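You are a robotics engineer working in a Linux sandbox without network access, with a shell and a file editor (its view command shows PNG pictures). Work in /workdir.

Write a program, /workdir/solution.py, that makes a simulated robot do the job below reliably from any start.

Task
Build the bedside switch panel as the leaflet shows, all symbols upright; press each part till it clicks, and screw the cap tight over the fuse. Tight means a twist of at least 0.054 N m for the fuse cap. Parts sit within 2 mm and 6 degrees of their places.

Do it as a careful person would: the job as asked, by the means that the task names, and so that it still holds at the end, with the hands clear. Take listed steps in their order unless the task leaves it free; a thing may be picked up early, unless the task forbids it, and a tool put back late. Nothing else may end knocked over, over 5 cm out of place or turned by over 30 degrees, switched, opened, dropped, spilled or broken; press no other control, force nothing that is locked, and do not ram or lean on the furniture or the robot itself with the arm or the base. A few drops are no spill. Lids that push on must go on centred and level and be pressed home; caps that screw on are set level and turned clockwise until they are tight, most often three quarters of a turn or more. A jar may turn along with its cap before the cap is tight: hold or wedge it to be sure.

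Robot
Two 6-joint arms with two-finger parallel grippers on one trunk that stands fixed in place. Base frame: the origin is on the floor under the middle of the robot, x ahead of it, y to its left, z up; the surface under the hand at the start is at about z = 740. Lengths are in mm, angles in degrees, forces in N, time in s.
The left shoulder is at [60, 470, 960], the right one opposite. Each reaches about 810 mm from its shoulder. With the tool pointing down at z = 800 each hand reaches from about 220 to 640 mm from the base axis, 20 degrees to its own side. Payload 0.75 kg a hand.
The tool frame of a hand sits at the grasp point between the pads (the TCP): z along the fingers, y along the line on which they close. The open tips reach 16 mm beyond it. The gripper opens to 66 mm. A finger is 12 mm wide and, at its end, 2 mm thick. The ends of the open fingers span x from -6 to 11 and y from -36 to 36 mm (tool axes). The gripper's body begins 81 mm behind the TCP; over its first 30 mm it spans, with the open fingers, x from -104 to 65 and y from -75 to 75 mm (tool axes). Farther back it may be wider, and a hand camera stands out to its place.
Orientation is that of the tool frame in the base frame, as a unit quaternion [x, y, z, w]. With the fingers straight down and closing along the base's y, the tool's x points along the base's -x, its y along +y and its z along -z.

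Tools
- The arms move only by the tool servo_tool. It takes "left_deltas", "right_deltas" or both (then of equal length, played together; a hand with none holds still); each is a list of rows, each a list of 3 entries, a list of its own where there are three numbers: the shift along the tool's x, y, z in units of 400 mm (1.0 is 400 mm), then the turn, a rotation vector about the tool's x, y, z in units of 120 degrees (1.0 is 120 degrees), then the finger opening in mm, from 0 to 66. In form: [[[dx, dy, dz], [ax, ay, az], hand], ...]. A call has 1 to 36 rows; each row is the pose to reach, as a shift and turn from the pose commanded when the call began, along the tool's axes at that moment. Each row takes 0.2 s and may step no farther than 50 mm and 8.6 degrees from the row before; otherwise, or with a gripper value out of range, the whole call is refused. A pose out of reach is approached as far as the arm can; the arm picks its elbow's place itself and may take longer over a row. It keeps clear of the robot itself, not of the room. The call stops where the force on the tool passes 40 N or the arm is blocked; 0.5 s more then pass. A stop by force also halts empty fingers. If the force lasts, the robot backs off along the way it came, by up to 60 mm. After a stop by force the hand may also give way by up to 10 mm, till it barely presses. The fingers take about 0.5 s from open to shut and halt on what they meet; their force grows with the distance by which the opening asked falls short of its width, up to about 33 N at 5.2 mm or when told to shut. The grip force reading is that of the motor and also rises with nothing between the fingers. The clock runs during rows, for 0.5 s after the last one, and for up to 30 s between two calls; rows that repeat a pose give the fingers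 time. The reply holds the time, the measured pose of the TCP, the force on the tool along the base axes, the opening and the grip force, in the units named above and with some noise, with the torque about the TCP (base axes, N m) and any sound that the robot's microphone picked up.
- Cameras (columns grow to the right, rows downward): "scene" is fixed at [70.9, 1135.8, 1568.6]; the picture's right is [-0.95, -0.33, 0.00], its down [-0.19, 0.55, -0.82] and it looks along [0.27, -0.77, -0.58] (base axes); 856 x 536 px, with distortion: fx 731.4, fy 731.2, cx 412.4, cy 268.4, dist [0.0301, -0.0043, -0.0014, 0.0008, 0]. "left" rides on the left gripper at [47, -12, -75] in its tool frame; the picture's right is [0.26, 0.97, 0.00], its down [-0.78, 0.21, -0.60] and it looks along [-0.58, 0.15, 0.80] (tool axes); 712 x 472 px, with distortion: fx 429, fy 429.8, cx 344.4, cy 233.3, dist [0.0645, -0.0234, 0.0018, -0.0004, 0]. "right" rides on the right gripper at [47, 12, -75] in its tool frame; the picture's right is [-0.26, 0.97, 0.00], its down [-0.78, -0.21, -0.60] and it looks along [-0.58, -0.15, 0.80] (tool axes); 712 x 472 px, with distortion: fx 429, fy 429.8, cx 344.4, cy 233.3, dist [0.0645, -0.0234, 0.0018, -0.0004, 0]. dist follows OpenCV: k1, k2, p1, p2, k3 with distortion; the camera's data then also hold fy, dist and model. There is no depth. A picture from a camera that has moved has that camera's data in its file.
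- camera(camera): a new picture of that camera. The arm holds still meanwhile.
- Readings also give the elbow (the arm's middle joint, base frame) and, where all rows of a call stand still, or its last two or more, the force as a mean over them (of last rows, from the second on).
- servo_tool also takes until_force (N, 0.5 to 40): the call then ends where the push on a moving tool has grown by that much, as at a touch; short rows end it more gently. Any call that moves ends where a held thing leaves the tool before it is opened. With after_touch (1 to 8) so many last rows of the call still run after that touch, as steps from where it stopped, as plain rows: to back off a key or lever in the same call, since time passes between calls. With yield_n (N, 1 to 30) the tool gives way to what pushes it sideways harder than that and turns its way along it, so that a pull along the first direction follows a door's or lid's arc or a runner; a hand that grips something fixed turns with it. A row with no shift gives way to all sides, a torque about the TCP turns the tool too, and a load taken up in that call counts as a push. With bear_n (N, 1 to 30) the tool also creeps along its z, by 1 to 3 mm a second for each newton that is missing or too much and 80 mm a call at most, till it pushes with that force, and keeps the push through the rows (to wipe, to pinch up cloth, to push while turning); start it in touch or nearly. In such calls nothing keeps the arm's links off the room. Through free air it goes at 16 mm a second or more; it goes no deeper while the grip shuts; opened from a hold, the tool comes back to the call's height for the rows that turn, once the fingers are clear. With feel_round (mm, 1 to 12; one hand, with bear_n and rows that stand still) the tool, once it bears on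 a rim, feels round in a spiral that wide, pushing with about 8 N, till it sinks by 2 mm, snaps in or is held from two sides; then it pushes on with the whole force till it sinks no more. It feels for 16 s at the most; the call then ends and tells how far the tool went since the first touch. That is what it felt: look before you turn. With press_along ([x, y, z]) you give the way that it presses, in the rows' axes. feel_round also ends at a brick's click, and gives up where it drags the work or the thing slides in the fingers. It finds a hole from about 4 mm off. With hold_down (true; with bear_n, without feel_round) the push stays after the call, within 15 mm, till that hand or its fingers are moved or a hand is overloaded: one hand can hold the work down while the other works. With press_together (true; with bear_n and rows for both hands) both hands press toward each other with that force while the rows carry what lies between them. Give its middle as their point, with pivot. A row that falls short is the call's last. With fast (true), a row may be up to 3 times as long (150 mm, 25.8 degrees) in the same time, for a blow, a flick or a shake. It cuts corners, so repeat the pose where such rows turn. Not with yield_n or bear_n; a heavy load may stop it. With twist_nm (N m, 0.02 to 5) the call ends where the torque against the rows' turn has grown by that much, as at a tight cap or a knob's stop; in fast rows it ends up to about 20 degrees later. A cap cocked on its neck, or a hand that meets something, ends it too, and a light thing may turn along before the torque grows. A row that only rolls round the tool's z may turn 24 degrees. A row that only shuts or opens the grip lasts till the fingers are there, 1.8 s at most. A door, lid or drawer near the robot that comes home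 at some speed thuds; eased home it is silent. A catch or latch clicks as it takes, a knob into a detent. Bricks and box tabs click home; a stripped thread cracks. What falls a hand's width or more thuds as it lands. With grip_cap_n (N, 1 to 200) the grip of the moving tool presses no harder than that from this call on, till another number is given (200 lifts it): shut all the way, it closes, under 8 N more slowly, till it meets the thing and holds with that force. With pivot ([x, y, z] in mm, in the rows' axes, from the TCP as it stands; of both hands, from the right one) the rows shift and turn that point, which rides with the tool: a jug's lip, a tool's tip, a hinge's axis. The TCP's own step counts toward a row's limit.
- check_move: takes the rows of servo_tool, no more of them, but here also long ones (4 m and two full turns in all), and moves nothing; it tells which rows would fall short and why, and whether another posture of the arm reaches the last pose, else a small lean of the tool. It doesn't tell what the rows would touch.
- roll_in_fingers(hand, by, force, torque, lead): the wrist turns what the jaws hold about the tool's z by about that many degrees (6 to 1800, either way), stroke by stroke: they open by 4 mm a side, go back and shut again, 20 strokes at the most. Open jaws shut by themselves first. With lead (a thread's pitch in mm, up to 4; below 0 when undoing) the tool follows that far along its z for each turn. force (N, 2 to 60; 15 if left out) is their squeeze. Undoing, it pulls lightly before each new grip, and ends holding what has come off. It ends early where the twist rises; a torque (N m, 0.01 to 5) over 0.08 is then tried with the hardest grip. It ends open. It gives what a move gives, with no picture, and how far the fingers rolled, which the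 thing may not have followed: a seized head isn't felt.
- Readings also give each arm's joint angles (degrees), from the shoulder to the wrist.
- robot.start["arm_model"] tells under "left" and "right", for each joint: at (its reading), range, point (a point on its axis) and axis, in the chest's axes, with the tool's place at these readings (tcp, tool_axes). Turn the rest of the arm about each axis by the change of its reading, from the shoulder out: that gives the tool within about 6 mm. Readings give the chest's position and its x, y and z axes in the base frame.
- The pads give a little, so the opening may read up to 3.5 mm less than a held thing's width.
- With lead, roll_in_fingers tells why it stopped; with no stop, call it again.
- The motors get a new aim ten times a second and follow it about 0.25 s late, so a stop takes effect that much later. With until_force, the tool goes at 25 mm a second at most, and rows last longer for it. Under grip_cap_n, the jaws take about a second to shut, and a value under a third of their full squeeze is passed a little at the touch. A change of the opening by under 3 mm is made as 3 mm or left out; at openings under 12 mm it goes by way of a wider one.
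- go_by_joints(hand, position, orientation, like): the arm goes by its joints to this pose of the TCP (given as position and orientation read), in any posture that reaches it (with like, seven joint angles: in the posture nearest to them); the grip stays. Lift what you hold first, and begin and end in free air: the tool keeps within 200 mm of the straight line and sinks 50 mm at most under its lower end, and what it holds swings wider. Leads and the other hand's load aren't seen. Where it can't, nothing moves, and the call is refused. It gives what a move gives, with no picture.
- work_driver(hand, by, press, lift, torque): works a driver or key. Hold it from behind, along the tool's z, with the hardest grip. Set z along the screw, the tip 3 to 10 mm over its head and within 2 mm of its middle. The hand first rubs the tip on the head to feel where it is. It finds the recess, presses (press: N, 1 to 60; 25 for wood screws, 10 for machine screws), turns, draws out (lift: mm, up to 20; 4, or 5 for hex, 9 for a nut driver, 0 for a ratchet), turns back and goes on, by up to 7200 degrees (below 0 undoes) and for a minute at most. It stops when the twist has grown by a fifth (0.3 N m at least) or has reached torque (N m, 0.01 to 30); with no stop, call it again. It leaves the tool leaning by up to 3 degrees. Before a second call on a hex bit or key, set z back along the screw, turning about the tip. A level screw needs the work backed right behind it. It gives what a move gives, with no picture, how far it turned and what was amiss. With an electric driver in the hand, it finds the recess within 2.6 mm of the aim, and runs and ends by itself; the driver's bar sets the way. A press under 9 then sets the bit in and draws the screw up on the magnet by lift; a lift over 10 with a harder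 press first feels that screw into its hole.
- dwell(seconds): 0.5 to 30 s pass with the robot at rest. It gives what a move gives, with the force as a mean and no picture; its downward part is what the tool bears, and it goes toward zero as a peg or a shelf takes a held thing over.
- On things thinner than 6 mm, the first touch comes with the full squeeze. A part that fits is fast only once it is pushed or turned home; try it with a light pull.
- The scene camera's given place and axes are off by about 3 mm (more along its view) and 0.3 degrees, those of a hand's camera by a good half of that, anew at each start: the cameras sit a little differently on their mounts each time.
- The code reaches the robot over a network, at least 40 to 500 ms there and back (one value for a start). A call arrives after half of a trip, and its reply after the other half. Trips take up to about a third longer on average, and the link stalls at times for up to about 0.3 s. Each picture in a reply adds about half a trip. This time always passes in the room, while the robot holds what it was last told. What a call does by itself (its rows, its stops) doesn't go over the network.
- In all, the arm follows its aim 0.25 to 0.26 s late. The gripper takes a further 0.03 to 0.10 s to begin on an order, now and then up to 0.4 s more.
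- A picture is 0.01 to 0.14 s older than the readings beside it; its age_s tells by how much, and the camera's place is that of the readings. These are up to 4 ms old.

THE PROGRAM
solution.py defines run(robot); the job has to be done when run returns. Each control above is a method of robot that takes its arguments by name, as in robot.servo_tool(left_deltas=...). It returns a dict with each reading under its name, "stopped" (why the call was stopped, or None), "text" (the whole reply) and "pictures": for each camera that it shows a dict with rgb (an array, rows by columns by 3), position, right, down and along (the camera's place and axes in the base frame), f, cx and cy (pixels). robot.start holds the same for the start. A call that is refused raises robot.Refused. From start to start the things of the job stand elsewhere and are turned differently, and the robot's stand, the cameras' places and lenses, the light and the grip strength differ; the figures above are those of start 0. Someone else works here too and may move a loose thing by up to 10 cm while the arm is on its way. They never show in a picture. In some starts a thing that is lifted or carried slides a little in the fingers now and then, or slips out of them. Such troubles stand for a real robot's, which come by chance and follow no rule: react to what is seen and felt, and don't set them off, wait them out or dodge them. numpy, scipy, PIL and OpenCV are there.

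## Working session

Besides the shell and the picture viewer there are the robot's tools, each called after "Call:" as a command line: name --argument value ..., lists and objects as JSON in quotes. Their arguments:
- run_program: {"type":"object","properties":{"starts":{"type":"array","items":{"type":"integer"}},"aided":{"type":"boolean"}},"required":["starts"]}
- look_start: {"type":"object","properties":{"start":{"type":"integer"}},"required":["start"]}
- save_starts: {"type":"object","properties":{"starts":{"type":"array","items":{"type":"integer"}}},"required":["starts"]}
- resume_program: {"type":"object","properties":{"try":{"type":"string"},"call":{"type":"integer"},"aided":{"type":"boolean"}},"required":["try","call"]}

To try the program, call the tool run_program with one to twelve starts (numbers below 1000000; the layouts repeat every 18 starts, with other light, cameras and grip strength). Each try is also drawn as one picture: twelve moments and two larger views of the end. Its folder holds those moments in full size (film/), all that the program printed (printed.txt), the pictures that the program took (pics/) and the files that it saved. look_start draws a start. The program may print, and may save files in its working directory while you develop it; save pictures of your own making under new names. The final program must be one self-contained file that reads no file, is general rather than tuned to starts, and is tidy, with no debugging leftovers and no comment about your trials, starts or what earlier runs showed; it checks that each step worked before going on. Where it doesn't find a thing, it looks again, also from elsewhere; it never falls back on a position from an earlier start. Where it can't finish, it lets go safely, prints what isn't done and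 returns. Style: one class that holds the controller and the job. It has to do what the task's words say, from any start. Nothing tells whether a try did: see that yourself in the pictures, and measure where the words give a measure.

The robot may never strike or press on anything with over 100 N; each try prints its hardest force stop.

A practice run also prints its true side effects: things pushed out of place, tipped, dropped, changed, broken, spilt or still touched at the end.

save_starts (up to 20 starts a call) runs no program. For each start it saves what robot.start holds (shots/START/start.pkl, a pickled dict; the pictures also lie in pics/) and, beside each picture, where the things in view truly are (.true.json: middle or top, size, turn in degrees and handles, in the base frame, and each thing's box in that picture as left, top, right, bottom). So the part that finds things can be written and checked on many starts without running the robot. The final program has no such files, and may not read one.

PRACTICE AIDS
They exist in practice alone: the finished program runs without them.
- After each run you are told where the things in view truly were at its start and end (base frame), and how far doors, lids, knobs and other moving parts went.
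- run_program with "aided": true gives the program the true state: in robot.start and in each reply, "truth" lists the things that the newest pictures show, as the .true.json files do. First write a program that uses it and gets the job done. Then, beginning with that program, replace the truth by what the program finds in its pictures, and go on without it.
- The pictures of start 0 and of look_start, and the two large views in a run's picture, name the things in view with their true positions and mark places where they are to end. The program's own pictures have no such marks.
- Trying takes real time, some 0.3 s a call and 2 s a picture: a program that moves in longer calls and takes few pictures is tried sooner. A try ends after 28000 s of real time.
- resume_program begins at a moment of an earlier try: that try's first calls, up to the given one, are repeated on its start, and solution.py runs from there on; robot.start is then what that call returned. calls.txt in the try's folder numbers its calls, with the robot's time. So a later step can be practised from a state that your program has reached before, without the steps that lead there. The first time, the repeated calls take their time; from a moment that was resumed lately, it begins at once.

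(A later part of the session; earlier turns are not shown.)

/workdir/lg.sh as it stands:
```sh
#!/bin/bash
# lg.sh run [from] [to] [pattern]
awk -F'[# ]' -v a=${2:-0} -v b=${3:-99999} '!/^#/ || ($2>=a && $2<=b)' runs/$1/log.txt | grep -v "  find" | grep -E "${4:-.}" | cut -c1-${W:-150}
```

```bash
cd /workdir && ./lg.sh 021_start0 678
```

```text
#679   hold holder w 43.8 0.81/94 [0.4 -0.3 -1.1 -0.9 -3.9 -0.6] | true holder d=[-4.0 -0.1 2.2] y-103 t4 z816.0
#679   aim 0.65/162 panel moved [0.3 0.3 0.5 0.1 0.0 -0.0]
#680 h 37 [-0.7 0.8 37.0] F [11.9 10.4 -1.2] q [58.3 43.2 64.0 7.7 62.2 -45.5]
#681 h 33 [-0.3 0.4 35.0] F [2.0 2.0 1.1] q [58.3 43.1 64.6 8.0 61.4 -45.7]
#682 h 29 [-0.2 0.8 30.0] F [1.9 1.1 2.5] q [58.3 43.4 65.0 8.0 60.6 -45.9]
#683 h 26 [-0.8 -2.0 23.6] F [-6.1 -7.6 0.7] q [58.2 44.2 64.8 8.6 61.0 -46.1]
#684 h 24 [0.0 0.0 23.0] F [6.5 7.2 -3.2] q [58.3 44.1 65.0 8.3 60.2 -46.1]
#685   hold holder w 43.8 0.76/93 [-0.3 0.3 -0.5 0.5 0.8 -0.1] | true holder d=[-4.0 0.1 1.6] y-103 t1 z797.0
#685   aim 0.58/137 panel moved [-0.6 -0.3 0.9 0.0 0.1 0.3]
#685 seen [0.8 0.2 22.2 0.5 -0.8 -0.4]
#686 h 22 [-0.0 0.2 22.9] F [-1.9 -2.4 -0.7] q [58.3 44.0 65.4 8.4 59.7 -46.0]
#687 h 20 [0.4 1.0 22.9] F [-9.0 -8.2 4.2] q [58.2 44.1 65.3 8.5 59.6 -46.2]
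#688 h 18 [-0.1 1.8 22.2] F [0.6 1.5 13.1] q [58.1 44.2 65.2 8.5 59.6 -46.3]
#689 h 16 [-0.1 1.8 22.2] F [-8.1 -7.2 11.4] q [58.0 44.1 65.4 8.7 59.4 -46.6]
#690 h 14 [-0.1 1.8 22.2] F [-6.5 -4.9 12.1] q [58.0 44.2 65.3 8.8 59.6 -46.7]
#691 h 12 [0.4 2.1 21.9] F [-3.5 -1.0 15.0] q [58.0 44.1 65.4 8.9 59.3 -46.8]
#692   hold holder w 43.8 0.70/92 [-0.2 0.0 0.7 -1.3 -0.9 -0.2] | true holder d=[-3.4 -0.0 2.1] y-103 t1 z797.0
#692   aim 0.60/139 panel moved [0.7 0.4 0.5 0.0 0.0 0.1]
#692 seen [-0.2 0.9 22.1 -0.4 -0.6 -1.1]
#692 ==== end real 29 sim 1359
```

```bash
cd /workdir; ls; wc -l src/*.py
```

```text
C004.pkl
C005.pkl
__pycache__
aimv.py
an1.py
an10.py
an2.py
an3.py
an3b.py
an4.py
an5.py
an6.py
an7.py
an8.py
an9.py
cal10.pkl
dev.py
devwrap.py
exp.py
exp2.py
fit0.py
kin.py
lg.sh
log.txt
mk.py
mont.py
mount.pkl
off.py
pics
q.pkl
runs
s1.py
shots
show.py
sm.py
snd.py
solution.py
src
start0
t.py
truth.py
v
vis0.py
  175 src/a_geometry.py
  226 src/b_shapes.py
  119 src/c_optics.py
   24 src/d_0init.py
  132 src/d_motion.py
   57 src/e_look.py
   58 src/f_fit.py
   58 src/g_calibrate.py
  138 src/h_search.py
   45 src/i_map.py
   97 src/j_plan.py
  190 src/k_handle.py
  158 src/l_job.py
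 1477 total
```

```bash
cd /workdir; cat src/a_geometry.py src/b_shapes.py src/c_optics.py
```

```text
"""Builds the bedside switch panel with two arms and their hand cameras."""
import re
from functools import cache
from itertools import product
from types import SimpleNamespace as Record

import cv2
import numpy as np
from numpy.linalg import inv, norm
from scipy import ndimage
from scipy.optimize import least_squares
from scipy.spatial import ConvexHull
from scipy.spatial.transform import Rotation

# ---------------------------------------------------------------- geometry (mm, degrees, N)

TABLE = 740.0
X, Y, Z = np.eye(3)


def shift(x=0.0, y=0.0, z=0.0):
    """Translation as a 4 x 4 pose; arrays give a stack of poses."""
    offset = np.stack(np.broadcast_arrays(x, y, z), -1)
    pose = np.tile(np.eye(4), offset.shape[:-1] + (1, 1))
    pose[..., :3, 3] = offset
    return pose


def turn(axis, angle):
    """Rotation about 'x', 'y' or 'z' as a 4 x 4 pose; arrays give a stack of poses."""
    i, j = {'x': (1, 2), 'y': (2, 0), 'z': (0, 1)}[axis]
    angle = np.radians(angle)
    pose = np.tile(np.eye(4), np.shape(angle) + (1, 1))
    pose[..., i, i] = pose[..., j, j] = np.cos(angle)
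    pose[..., j, i] = np.sin(angle)
    pose[..., i, j] = -np.sin(angle)
    return pose


def from_vector(vector):
    """Pose from a shift and a rotation vector."""
    pose = shift(*vector[:3])
    pose[:3, :3] = Rotation.from_rotvec(vector[3:], degrees=True).as_matrix()
    return pose


def to_vector(pose):
    spin = Rotation.from_matrix(pose[..., :3, :3]).as_rotvec(degrees=True)
    return np.concatenate([pose[..., :3, 3], spin], -1)


def apply(pose, points):
    return points @ np.swapaxes(pose[..., :3, :3], -1, -2) + pose[..., None, :3, 3]


def between(first, second, share):
    """The pose that lies this share of the straight way from one pose to another."""
    return first @ from_vector(to_vector(inv(first) @ second) * share)


def apart(first, second):
    """Distance and angle between two poses."""
    step = to_vector(inv(first) @ second)
    return norm(step[..., :3], axis=-1), norm(step[..., 3:], axis=-1)


def line(first, second, step, swing=7.0):
    """Poses on the straight way from one pose to another, no more than a step and a swing apart."""
    distance, angle = apart(first, second)
    count = int(max(distance / step, angle / swing)) + 1
    return np.array([between(first, second, (k + 1) / count) for k in range(count)])


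def heading(pose):
    return np.degrees(np.arctan2(pose[..., 1, 0], pose[..., 0, 0]))


def wrap(angle):
    return (angle + 180) % 360 - 180


def unit(vectors):
    return vectors / (norm(vectors, axis=-1, keepdims=True) + 1e-9)


# ---------------------------------------------------------------- the arms

SIDE = {'left': 1, 'right': -1}
UPPER_ARM, FOREARM, WRIST, TIP = (60.0, 0.0, 300.0), 300.0, 199.8, 16.0
JOINT_RANGE = np.array([[-110, -60, 22, -135, 12, -170], [110, 66, 172, 135, 121, 170]])
ERROR_SPREAD = np.array([1, 0.7, 0.7, 3, 3, 3, 0.1, 10, 6, 3, 2, 2, 2, 0.2, 0.2, 0.2])
JOINT_GIVE = np.array([0.2, 0.23, 0.22, 0.4, 0.4, 0.4])  # degrees per N m


def shoulder(hand):
    return np.array([60.0, 470.0 * SIDE[hand], 960.0])


def link_poses(hand, q):
    """Poses of the six joints and of the tool for joint angles q."""
    s, q = -SIDE[hand], np.moveaxis(q, -1, 0)
    steps = [shift(*shoulder(hand)) @ turn('z', s * q[0]), turn('y', q[1]),
             shift(*UPPER_ARM) @ turn('y', q[2] - 90), shift(FOREARM) @ turn('x', s * q[3]),
             turn('y', q[4]), turn('x', s * q[5]), turn('y', 90) @ shift(z=WRIST)]
    for k in range(1, 7):
        steps[k] = steps[k - 1] @ steps[k]
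    return steps


def forward(hand, q):
    return link_poses(hand, q)[-1]


def inverse(hand, pose):
    """Joint angles for a tool pose (elbow up, wrist bent down); NaN where it is too far."""
    s = -SIDE[hand]
    wrist = pose[..., :3, 3] - WRIST * pose[..., :3, 2] - shoulder(hand)
    span, upper, crank = norm(wrist, axis=-1), norm(UPPER_ARM), np.arctan2(UPPER_ARM[0], UPPER_ARM[2])
    with np.errstate(invalid='ignore'):
        lift = np.arccos((upper ** 2 + span ** 2 - FOREARM ** 2) / (2 * upper * span))
        bend = np.arccos((upper ** 2 + FOREARM ** 2 - span ** 2) / (2 * upper * FOREARM))
    q1 = np.degrees(np.arctan2(wrist[..., 1], wrist[..., 0]))
    q2 = 90 - np.degrees(np.arcsin(wrist[..., 2] / span) + lift + crank)
    q3 = 180 - np.degrees(bend - crank)
    rest = turn('y', 90 - q2 - q3) @ turn('z', -q1) @ pose @ turn('y', -90)
    q4 = np.degrees(np.arctan2(rest[..., 1, 0], -rest[..., 2, 0]))
    q5 = np.degrees(np.arccos(np.clip(rest[..., 0, 0], -1, 1)))
    q6 = np.degrees(np.arctan2(rest[..., 0, 1], rest[..., 0, 2]))
    return np.stack([s * q1, q2, q3, s * q4, q5, s * q6], -1)


def levers(hand, q):
    """Joint torques (N m) for each newton on the fingertips, 6 x 3."""
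    links = link_poses(hand, q)
    tip = links[6][:3, 3] + TIP * links[6][:3, 2]
    s = -SIDE[hand]
    axes = [s * Z, Y, Y, s * X, Y, s * X]
    return np.array([np.cross(link[:3, :3] @ axis, tip - link[:3, 3]) for link, axis in zip(links, axes)]) / 1000


def weight_torques(q):
    """Rough torques (N m) of the arm's own weight at the shoulder and the elbow."""
    upper, fore = np.radians(q[..., 1]), np.radians(q[..., 1] + q[..., 2] - 90)
    hand = np.cos(fore) * np.cos(np.radians(q[..., 4])) \
        - np.sin(fore) * np.sin(np.radians(q[..., 4])) * np.cos(np.radians(q[..., 3]))
    elbow = 4.4 * np.cos(fore) + 0.75 * hand
    return elbow + 7.9 * np.sin(upper) + 1.6 * np.cos(upper), elbow


def joint_lag(q):
    """Middle and half width of the band in which an aim leaves a joint standing at q."""
    at_shoulder, at_elbow = weight_torques(q)
    return (np.array([0, -0.128 * at_shoulder, -0.07 * at_elbow, 0, -0.13, 0]),
            np.array([0.16, 0.3 + 0.055 * abs(at_shoulder), 0.36, 0.15, 0.21, 0.18]))


def true_tool(hand, errors, q):
    """Where the tool truly is at the read angles q. errors: joint zeros, elbow sag, shoulder shift."""
    q = q + errors[:6]
    q[..., 2] += errors[6] * (weight_torques(q)[1] - 4)
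    return shift(*errors[7:10]) @ forward(hand, q)


def read_angles(hand, errors, pose):
    """The joint readings at which the tool truly has this pose."""
    q = inverse(hand, shift(*-errors[7:10]) @ pose)
    q[..., 2] -= errors[6] * (weight_torques(q)[1] - 4)
    return q - errors[:6]


def tool_at(tip, bearing, lean=0.0):
    """Tool pose with its fingertips at a point and its camera toward a bearing; lean lowers the camera."""
    return shift(*np.moveaxis(np.asarray(tip, float), -1, 0)) @ turn('z', bearing) @ turn('x', 180) \
        @ turn('y', -np.asarray(lean)) @ shift(z=-TIP)

# ---------------------------------------------------------------- shapes: unions of convex solids


def outline(width, length, corner=0.0, at=(0, 0)):
    """Corners of a rectangle, cut off by this much."""
    return [(at[0] + sx * (width / 2 - dx), at[1] + sy * (length / 2 - dy))
            for sx in (-1, 1) for sy in (-1, 1) for dx, dy in {(corner, 0), (0, corner)}]


def circle(radius, at=(0, 0)):
    angle = np.arange(12) * np.pi / 6
    return np.add(at, 1.02 * radius * np.c_[np.cos(angle), np.sin(angle)])


def prism(points, *levels):
    return np.array([(x, y, z) for x, y in points for z in levels], float)


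def box(x, y, z):
    return prism([(a, b) for a in x for b in y], *z)


def walls(width, length, corner, inner_x, inner_y, z):
    """Four solids round a rectangular hole."""
    outer = outline(width, length, corner)
    ends = [[p for p in outer if p[0] * s > 0] + [(s * inner_x, -length / 2), (s * inner_x, length / 2)]
            for s in (-1, 1)]
    return [prism(end, *z) for end in ends] + \
           [box((-inner_x, inner_x), (s * inner_y, s * length / 2), z) for s in (-1, 1)]


def make_shape(*groups, step=2.5):
    """A shape from (colour, solid, ...) groups: its planes, its corners and points along its edges."""
    solids = [(colour, solid) for colour, *members in groups for solid in members]
    planes, edges = np.tile([0, 0, 1e-6, -1.0], (len(solids), 14, 1)), []
    for k, (_, corners) in enumerate(solids):
        hull = ConvexHull(corners)
        own = hull.equations[np.unique(hull.equations.round(3), axis=0, return_index=True)[1]]
        planes[k, :len(own)] = own
        for i, j in zip(*np.nonzero(hull.neighbors > np.arange(len(hull.simplices))[:, None])):
            first, second = hull.equations[[i, hull.neighbors[i, j]], :3]
            start, end = corners[np.delete(hull.simplices[i], j)]
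            if first @ second < 0.999 and norm(end - start) > 1.2:
                count = max(1, int(norm(end - start) / step))
                edges += [(start + (end - start) * (n + 0.5) / count, (end - start) / norm(end - start), first, second)
                          for n in range(count)]
    points, along, first, second = np.moveaxis(np.array(edges), 1, 0)
    filled = sum(depth_in(planes, points + 0.2 * (a * first + b * second)) > 0.001 for a, b in ((1, -1), (-1, 1), (1, 1)))
    keep = filled % 2 == 0  # an outer or an inner edge, not a mere joint between two solids
    corners = np.vstack([solid for _, solid in solids])
    return Record(solids=solids, planes=planes, corners=corners, middle=(corners.min(0) + corners.max(0)) / 2,
                  radius=norm(np.ptp(corners, axis=0)) / 2, points=points[keep], along=along[keep],
                  faces=np.stack([first, second], 1)[keep])


def depth_in(planes, points):
    """How deep the points lie in the solids; below zero about how far outside."""
    return -(points @ planes[:, :, :3].reshape(-1, 3).T + planes[:, :, 3].ravel()) \
        .reshape(len(points), len(planes), -1).max(2).min(1)


def cast(planes, origins, ways, shrink=0.0):
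    """How far each ray runs till it enters each solid (inf if it does not)."""
    height = np.einsum('spk,nk->nsp', planes[..., :3], origins) + planes[..., 3] + shrink
    rate = np.einsum('spk,nk->nsp', planes[..., :3], ways) + 1e-9
    enter = np.where(rate < 0, -height / rate, 0).max(2)
    leave = np.where(rate > 0, -height / rate, np.inf).min(2)
    return np.where(enter < leave, enter, np.inf)


PITCH, ROW, FACE = 22.5, 35.0, 30.8
BASE_SWING = 120.0  # about how far from its middle the table's friction holds the base


def module_shape(width, colour, *extra):
    body = np.vstack([prism(outline(width - 6.3, 36.2), 0), prism(outline(width - 2.5, 40), 2.5, 21)])
    return make_shape(('dark', body), (colour, prism(outline(width, 44.8), 21, FACE)), *extra)


def switch_shape(colour):
    rocker = np.vstack([prism(outline(19.7, 41.8), FACE), box((-9.85, 9.85), [-20.9], [FACE + 3.9]),
                        box((-9.85, 9.85), [20.9], [FACE + 0.7])])
    return module_shape(21.8, colour, (colour, rocker))


def frame_shape():
    z = (5, 10.6)
    bars = [box((s * (x - 1), s * (x + 1)), (s * 14.5, s * 55.5), z) for s in (-1, 1) for x in (-45, -22.5, 0, 22.5)]
    arrow = prism([(-12, -58.5), (12, -58.5), (0, -72)], 10.6, 10.9)
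    lips = [box((-60, 60), (s * 65, s * 67), (0, 5)) for s in (-1, 1)]
    return make_shape(('slate', *walls(198, 148, 3, 66.5, 55.5, z), box((-66.5, 66.5), (-14.5, 14.5), z), *bars, *lips),
                      ('yellow', arrow), step=6)


def cover_shape():
    return make_shape(('gold', *walls(206, 156, 4, 68.5, 58.25, (4, 9.6)), box((-68.5, 68.5), (-11.75, 11.75), (4, 9.6)),
                       *walls(206, 156, 4, 99, 75, (0, 4))), step=6)


def base_shape():
    gland = apply(shift(0, -74, 31) @ turn('x', 90), prism(circle(11), 0, 13))
    return make_shape(('brown', prism(outline(216, 172, 2), 0, 15.5)), ('black', gland),
                      ('cream', *walls(198, 148, 3, 95, 70, (15.5, 52)), box((-95, 95), (-70, 70), (15.5, 19))), step=6)


SHAPES = {
    'base': base_shape(), 'frame': frame_shape(), 'cover': cover_shape(),
    'block': make_shape(('wood', prism(outline(64, 112), 0, 10)), step=5),
    'light': switch_shape('white'), 'lamp': switch_shape('grey'), 'cooling': switch_shape('blue'),
    'privacy': switch_shape('red'), 'housekeeping': switch_shape('green'),
    'charger': module_shape(21.8, 'sooty'), 'socket': module_shape(44.5, 'white'),
    'holder': module_shape(21.8, 'yellow', ('yellow', prism(circle(5.5), FACE, 36))),
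    'regulator': module_shape(44.5, 'white', ('white', prism(circle(3), FACE, 42))),
    'knob': make_shape(('steel', prism(circle(12), 0, 15))),
    'cap': make_shape(('black', prism(circle(9), 0, 19))),
    'fuse': make_shape(('steel', prism(circle(2.5), 0, 25))),
}

NARROW = ('light', 'lamp', 'cooling', 'privacy', 'housekeeping', 'charger', 'holder')
WIDE, ROUND, PLATES = ('socket', 'regulator'), ('knob', 'cap', 'fuse'), ('frame', 'cover')
MODULES, FLOORS = NARROW + WIDE, PLATES + ('block',)
SMALL = MODULES + ('knob', 'cap')


def new_thing(kind, seat=None, pose=None):
    """pose: where it is believed to be; checked: seen from near by; known: its face has been read."""
    return Record(kind=kind, shape=SHAPES[kind], seat=seat, pose=pose, checked=False, known=False, fallen=False,
                  fitted=False)


def centre(thing):
    return apply(thing.pose, thing.shape.middle)[0]


def resting(shape, tilt):
    """The pose in which a shape, tilted so, lies on a level top, centred over the origin."""
    return shift(*-apply(tilt, shape.middle)[0, :2], -apply(tilt, shape.corners)[:, 2].min()) @ tilt


def rests(thing, odd=False):
    """The ways in which a thing may be lying; odd adds those after a fall."""
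    tilts = [np.eye(4)]
    if thing.kind in NARROW + ('knob', 'cap') or odd and thing.kind in WIDE + ROUND:
        tilts.append(turn('y', -90 if thing.kind in ROUND else -86))
    if odd and thing.kind in MODULES:
        tilts += [turn('x', 86), turn('x', 180)]
    if thing.kind == 'knob':
        tilts.append(turn('y', -35))
    return [resting(thing.shape, tilt) for tilt in tilts]


def top_view(shape, pose, xs, ys):
    """Height and solid number of a shape's top over a grid; the height is -inf beside it."""
    origins = np.stack(np.meshgrid(xs, ys, [2000.0], indexing='ij'), -1).reshape(-1, 3)
    hits = cast(shape.planes, apply(inv(pose), origins), np.tile(-pose[2, :3], (len(origins), 1)))
    return (2000 - hits.min(1)).reshape(len(xs), -1), hits.argmin(1).reshape(len(xs), -1)


def overlap(first, second):
    """Whether two things would share their room."""
    return any(depth_in(b.shape.planes, apply(inv(b.pose) @ a.pose, (a.shape.middle + a.shape.corners) / 2)).max() > 0
               for a, b in ((first, second), (second, first)))


def inside(point, thing, margin):
    """Whether a point lies over the outline of a level thing."""
    return (abs(apply(inv(thing.pose), point)[0, :2]) < thing.shape.corners[:, :2].max(0) + margin).all()


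def grips(kind):
    """Ways to hold a part: the tool's pose on it, the width between the fingers, and whether it can be fitted so."""
    ways = []
    if kind == 'base':
        for side, along, bearing, lean in product(range(4), range(-78, 79, 13), (0, 180), (0, -18, 18, 33)):
            if abs(along) < (80, 55)[side % 2] and (side or abs(along) > 25):
                tip = [along, (-72, -97)[side % 2], 38]
                ways.append((turn('z', 90 * side) @ tool_at(tip, bearing, lean), 4, False))
    elif kind in PLATES:
        depth, width = (4.5, 29) if kind == 'frame' else (5.8, 23.5)
        for along, bearing, lean in product((-33.75, -11.25, 11.25, 33.75), (0, 180), (0, -12, 12, -24, 24)):
            ways.append((tool_at([along, 0, depth], bearing, lean) @ shift(x=-2.5), width, abs(lean) < 20))
    elif kind in MODULES:
        for spin, tilt, bearing in product((0, 90), (0, 10, 20, 30, 41, 46, 65, 86, 110, 135, 180), (0, 180)):
            for sign in (1, -1)[:1 + (0 < tilt < 180)]:
                height, beyond = (26 + tilt / 12, 2) if tilt <= 30 else (26, 3 if tilt % 90 < 60 else 5)
                pose = shift(z=height) @ turn('z', spin) @ turn('y', sign * tilt) @ tool_at(-beyond * Z, bearing)
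                ways.append((pose, 21.8 if spin and kind in NARROW else 44.8, not spin and tilt <= 30))
    else:
        width, _, length = np.ptp(SHAPES[kind].corners, axis=0) / [1.02, 1, 1]
        height, steepest = {'knob': (8.5, 25), 'cap': (11, 0), 'fuse': (21, 15)}[kind]
        for spin, tilt, beyond in product(range(0, 360, 30), (0, 12, 25, 45, 68, 90, 135, 180), (4, 1.5)):
            for sign in (1, -1)[:1 + (0 < tilt < 180)]:
                pose = shift(z=height) @ turn('z', spin) @ turn('y', sign * tilt) @ tool_at(-beyond * Z, 0)
                ways.append((pose, width, tilt <= steepest and beyond > 2))
        for bearing in (90, 270):
            ways.append((shift(z=length / 2) @ turn('y', 90) @ tool_at(-Z, bearing), length, False))
    poses, widths, fits = map(np.array, zip(*ways))
    return Record(poses=poses, widths=widths, fits=fits)


# ---------------------------------------------------------------- the leaflet


def slot(column, row, above=0.0):
    return shift((column - 2.5) * PITCH, row * ROW, 36.6 + above)


LEAFLET = [('frame', shift(z=47)), ('light', slot(0, 1)), ('light', slot(1, 1)), ('lamp', slot(2, 1)),
           ('cooling', slot(3, 1)), ('regulator', slot(4.5, 1)), ('socket', slot(0.5, -1)), ('charger', slot(2, -1)),
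           ('privacy', slot(3, -1)), ('housekeeping', slot(4, -1)), ('holder', slot(5, -1)), ('cover', shift(z=53.6)),
           ('fuse', slot(5, -1, 18)), ('cap', slot(5, -1, 31)), ('knob', slot(4.5, 1, 31.5))]

# Heights over its seat at which a part is looked at, is lined up, and must have gone in.
STAGES = {'frame': (22, 9, 2), 'module': (44, 37, 24, 12), 'cover': (30, 20, 9), 'fuse': (30, 21, 10),
          'cap': (22, 9, 2), 'knob': (24, 13, 4)}

# What tells a part and which way is up: how its marks stand out in tone, their radius, and their places.
DARKER, LIGHTER, YELLOWER = -Z, Z, -Y
MARKS = {'light': (YELLOWER, 3, [(0, 7.8, 32.4)]), 'lamp': (DARKER, 3, [(0, 10, 32.4)]),
         'cooling': (LIGHTER, 3, [(0, 7.3, 32.4)]), 'privacy': (LIGHTER, 5.5, [(0, 7.5, 32.4)]),
         'housekeeping': (LIGHTER, 5, [(0, 7.5, 32.4)]), 'charger': (LIGHTER, 3, [(0, 11.5, FACE)]),
         'holder': (DARKER, 2.5, [(0, -15.5, FACE)]),
         'socket': (DARKER, 2.2, [(0, 12.5, FACE), (-9.6, -9, FACE), (9.6, -9, FACE)]),
         'regulator': (DARKER, 1.5, [(0, 17.9, FACE), (13.7, 11.5, FACE), (17.6, -3.1, FACE)]),
         'knob': (DARKER, 2.5, [(0, 0, 0)]), 'cap': (DARKER, 3.5, [(0, 0, 0)])}

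# ---------------------------------------------------------------- pictures

FINGER = [np.array([(-7, 0, 20), (10, 0, 20), (-7, 4, 20), (10, 4, 20), (-20, 0, -55), (26, 0, -42), (-20, 22, -55),
                    (26, 22, -40)]),
          np.array([(x, y, z) for x, z in ((10, -45), (28, -42), (35, -52), (33, -62), (15, -62)) for y in (0, 26)])]
# Against the mat: log of red over green, of blue over green, range of log brightness, share that glare may wash out.
TONES = {'mat': (0, 0, -0.7, 0.4, 0), 'dark': (0.16, 0.14, -0.7, 0, 0), 'sooty': (0.16, 0.14, -1.5, 0, 0),
         'black': (0.17, 0.12, -1.8, -0.4, 0), 'slate': (0.13, 0.16, -0.1, 0.4, 0), 'grey': (0.16, 0.14, 0.15, 0.55, 0),
         'steel': (0.17, 0.08, 0, 0.7, 0), 'white': (0.21, 0.05, 0.45, 1.5, 0.7), 'cream': (0.22, 0.02, 0, 1.5, 0.7),
         'gold': (0.48, -0.54, -0.6, 0.2, 0.2),
         'wood': (0.45, -0.29, -0.2, 0.5, 0.2), 'brown': (0.64, -0.27, -1, 0, 0.2), 'red': (1.5, 0, -0.6, 0.4, 0.7),
         'yellow': (0.37, -1.45, 0, 0.8, 0.7), 'green': (-0.78, -0.47, -0.5, 0.2, 0.6), 'blue': (-0.55, 0.62, -0.3, 0.5, 0.6)}
# How far a fit may shift and turn a shape, along and about x, y and z.
FLAT, NEAR, HELD, FREE = np.array([[20, 20, 0.01, 0.01, 0.01, 20], [4, 4, 2, 0.3, 0.3, 2], [2, 2, 2, 5, 5, 5], [20] * 6])


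def project(picture, camera, points):
    image = apply(inv(camera), points) @ picture.lens.T
    return image[..., :2] / np.maximum(image[..., 2:], 1)


def sample(image, pixels):
    pixels = np.float32(np.clip(pixels, -99, 9999))
    return cv2.remap(image, pixels[..., 0], pixels[..., 1], cv2.INTER_LINEAR)


def shows(picture, pixels):
    return sample(picture.mask, pixels[None])[0] > 0.9


def blur(image, sigma):
    return cv2.GaussianBlur(image, (0, 0), sigma)


def given_camera(shot):
    pose = shift(*shot['position'])
    pose[:3, :3] = Rotation.from_matrix(np.transpose([shot['right'], shot['down'], shot['along']])).as_matrix()
    return pose


def tones(rgb):
    """Hue and brightness of each pixel against those of the green mat near it."""
    red, green, blue = np.moveaxis(np.log(blur(rgb, 0.8) + 6), -1, 0)
    tone = np.dstack([red - green, blue - green, (red + green + blue) / 3])
    few = tone[4::8, 4::8]
    greenish = (abs(few[..., 0] + few[..., 1] + 0.32) < 0.13) & (abs(few[..., 0] - few[..., 1] + 0.07) < 0.25)
    usual = np.median(np.vstack([few[greenish & (few[..., 2] > 3.7)], [(-0.19, -0.12, 4.65)] * 20]), 0)
    weight = np.float32(likeness(few - usual, 'mat'))[..., None]
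    near = (blur((few - usual) * weight, 10) / (blur(weight, 10)[..., None] + 0.05))
    return np.float32(tone - usual - cv2.resize(near, tone.shape[1::-1]))


def likeness(tone, colour, shade=0.0):
    """From 0 to 1: how well tones suit a colour; shade allows for darker faces."""
    red, blue, low, high, wash = TONES[colour]
    gap, fade = tone[..., :2] - np.float32([red, blue]), np.float32([0.17 - red, 0.1 - blue])
    if wash:
        gap = (gap - np.clip(gap @ fade / (fade @ fade), 0, wash)[..., None] * fade) / (1 + wash)
    excess = tone[..., 2] - np.clip(tone[..., 2], low - shade, high)
    return np.exp(-200 * (gap[..., 0] ** 2 + gap[..., 1] ** 2) - 35 * excess ** 2)


def square(point, reach):
    return point[0] - reach, point[0] + reach, point[1] - reach, point[1] + reach


# ---------------------------------------------------------------- the work area

AREA = (255, 690, -620, 600)
MAP_X, MAP_Y = np.arange(100, 900, 2.5), np.arange(-800, 800, 2.5)
SURVEY = [(340, 0), (570, 10), (590, 180), (340, 130), (340, 260), (590, 350), (340, 390), (340, 520), (580, 510)]
PANEL_VIEWS = [(270, -70, -10), (200, -20, 10), (200, 25, -25), (240, 70, -10)]  # distance, turn, lean
FINGER_POINTS = np.array([(x, y, z) for z, xs, ys in ((16, (-3, 2.5, 8), (0, 3)), (6, (-6, 2.5, 11), (0, 6)),
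                                                      (-6, (-9, 3, 15), (0, 9)), (-22, (-13, 3, 19), (0, 14)))
                          for x in xs for y in ys], float)
BODY_POINTS = np.array([(x, y, -81) for x in (-104, -70, -36, 0, 33, 65) for y in (-75, -38, 0, 38, 75)]
                       + [(x, y, -45) for x in (-20, 35) for y in (-56, -30, 30, 56)], float)


def cells(points):
    """Indices of points in a map of the work area."""
    return tuple(np.clip(np.round((points[..., k] - axis[0]) / 2.5).astype(int), 0, len(axis) - 1)
                 for k, axis in enumerate((MAP_X, MAP_Y)))


def stamp(things):
    """Map of the heights of these things."""
    heights = np.zeros((len(MAP_X), len(MAP_Y)), np.float32)
    solids = [apply(thing.pose, solid) for thing in things for _, solid in thing.shape.solids]
    for corners in sorted(solids, key=lambda corners: corners[:, 2].max()):
        cv2.fillConvexPoly(heights, cv2.convexHull(np.int32(cells(corners)[::-1]).T.copy()), corners[:, 2].max() - TABLE)
    return heights


def spread(heights, reach):
    size = 2 * round(reach / 2.5) + 1
    return cv2.dilate(heights, cv2.getStructuringElement(cv2.MORPH_ELLIPSE, (size, size)))


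def lowest(poses, points, heights):
    """How far the lowest of some points that ride on each pose stays above a map."""
    places = apply(poses, points)
    return (places[..., 2] - TABLE - heights[cells(places)]).min(-1)


def finger_points(opening):
    points = FINGER_POINTS + opening / 2 * Y
    return np.vstack([points, points * [1, -1, 1]])


def foot_points(shape):
    """Points all over the box round a shape."""
    return np.array(list(product(*(np.linspace(low, high, int((high - low) / 20) + 2)
                                   for low, high in zip(shape.corners.min(0), shape.corners.max(0))))))


class Setback(Exception):
    """A step that didn't work out."""
```

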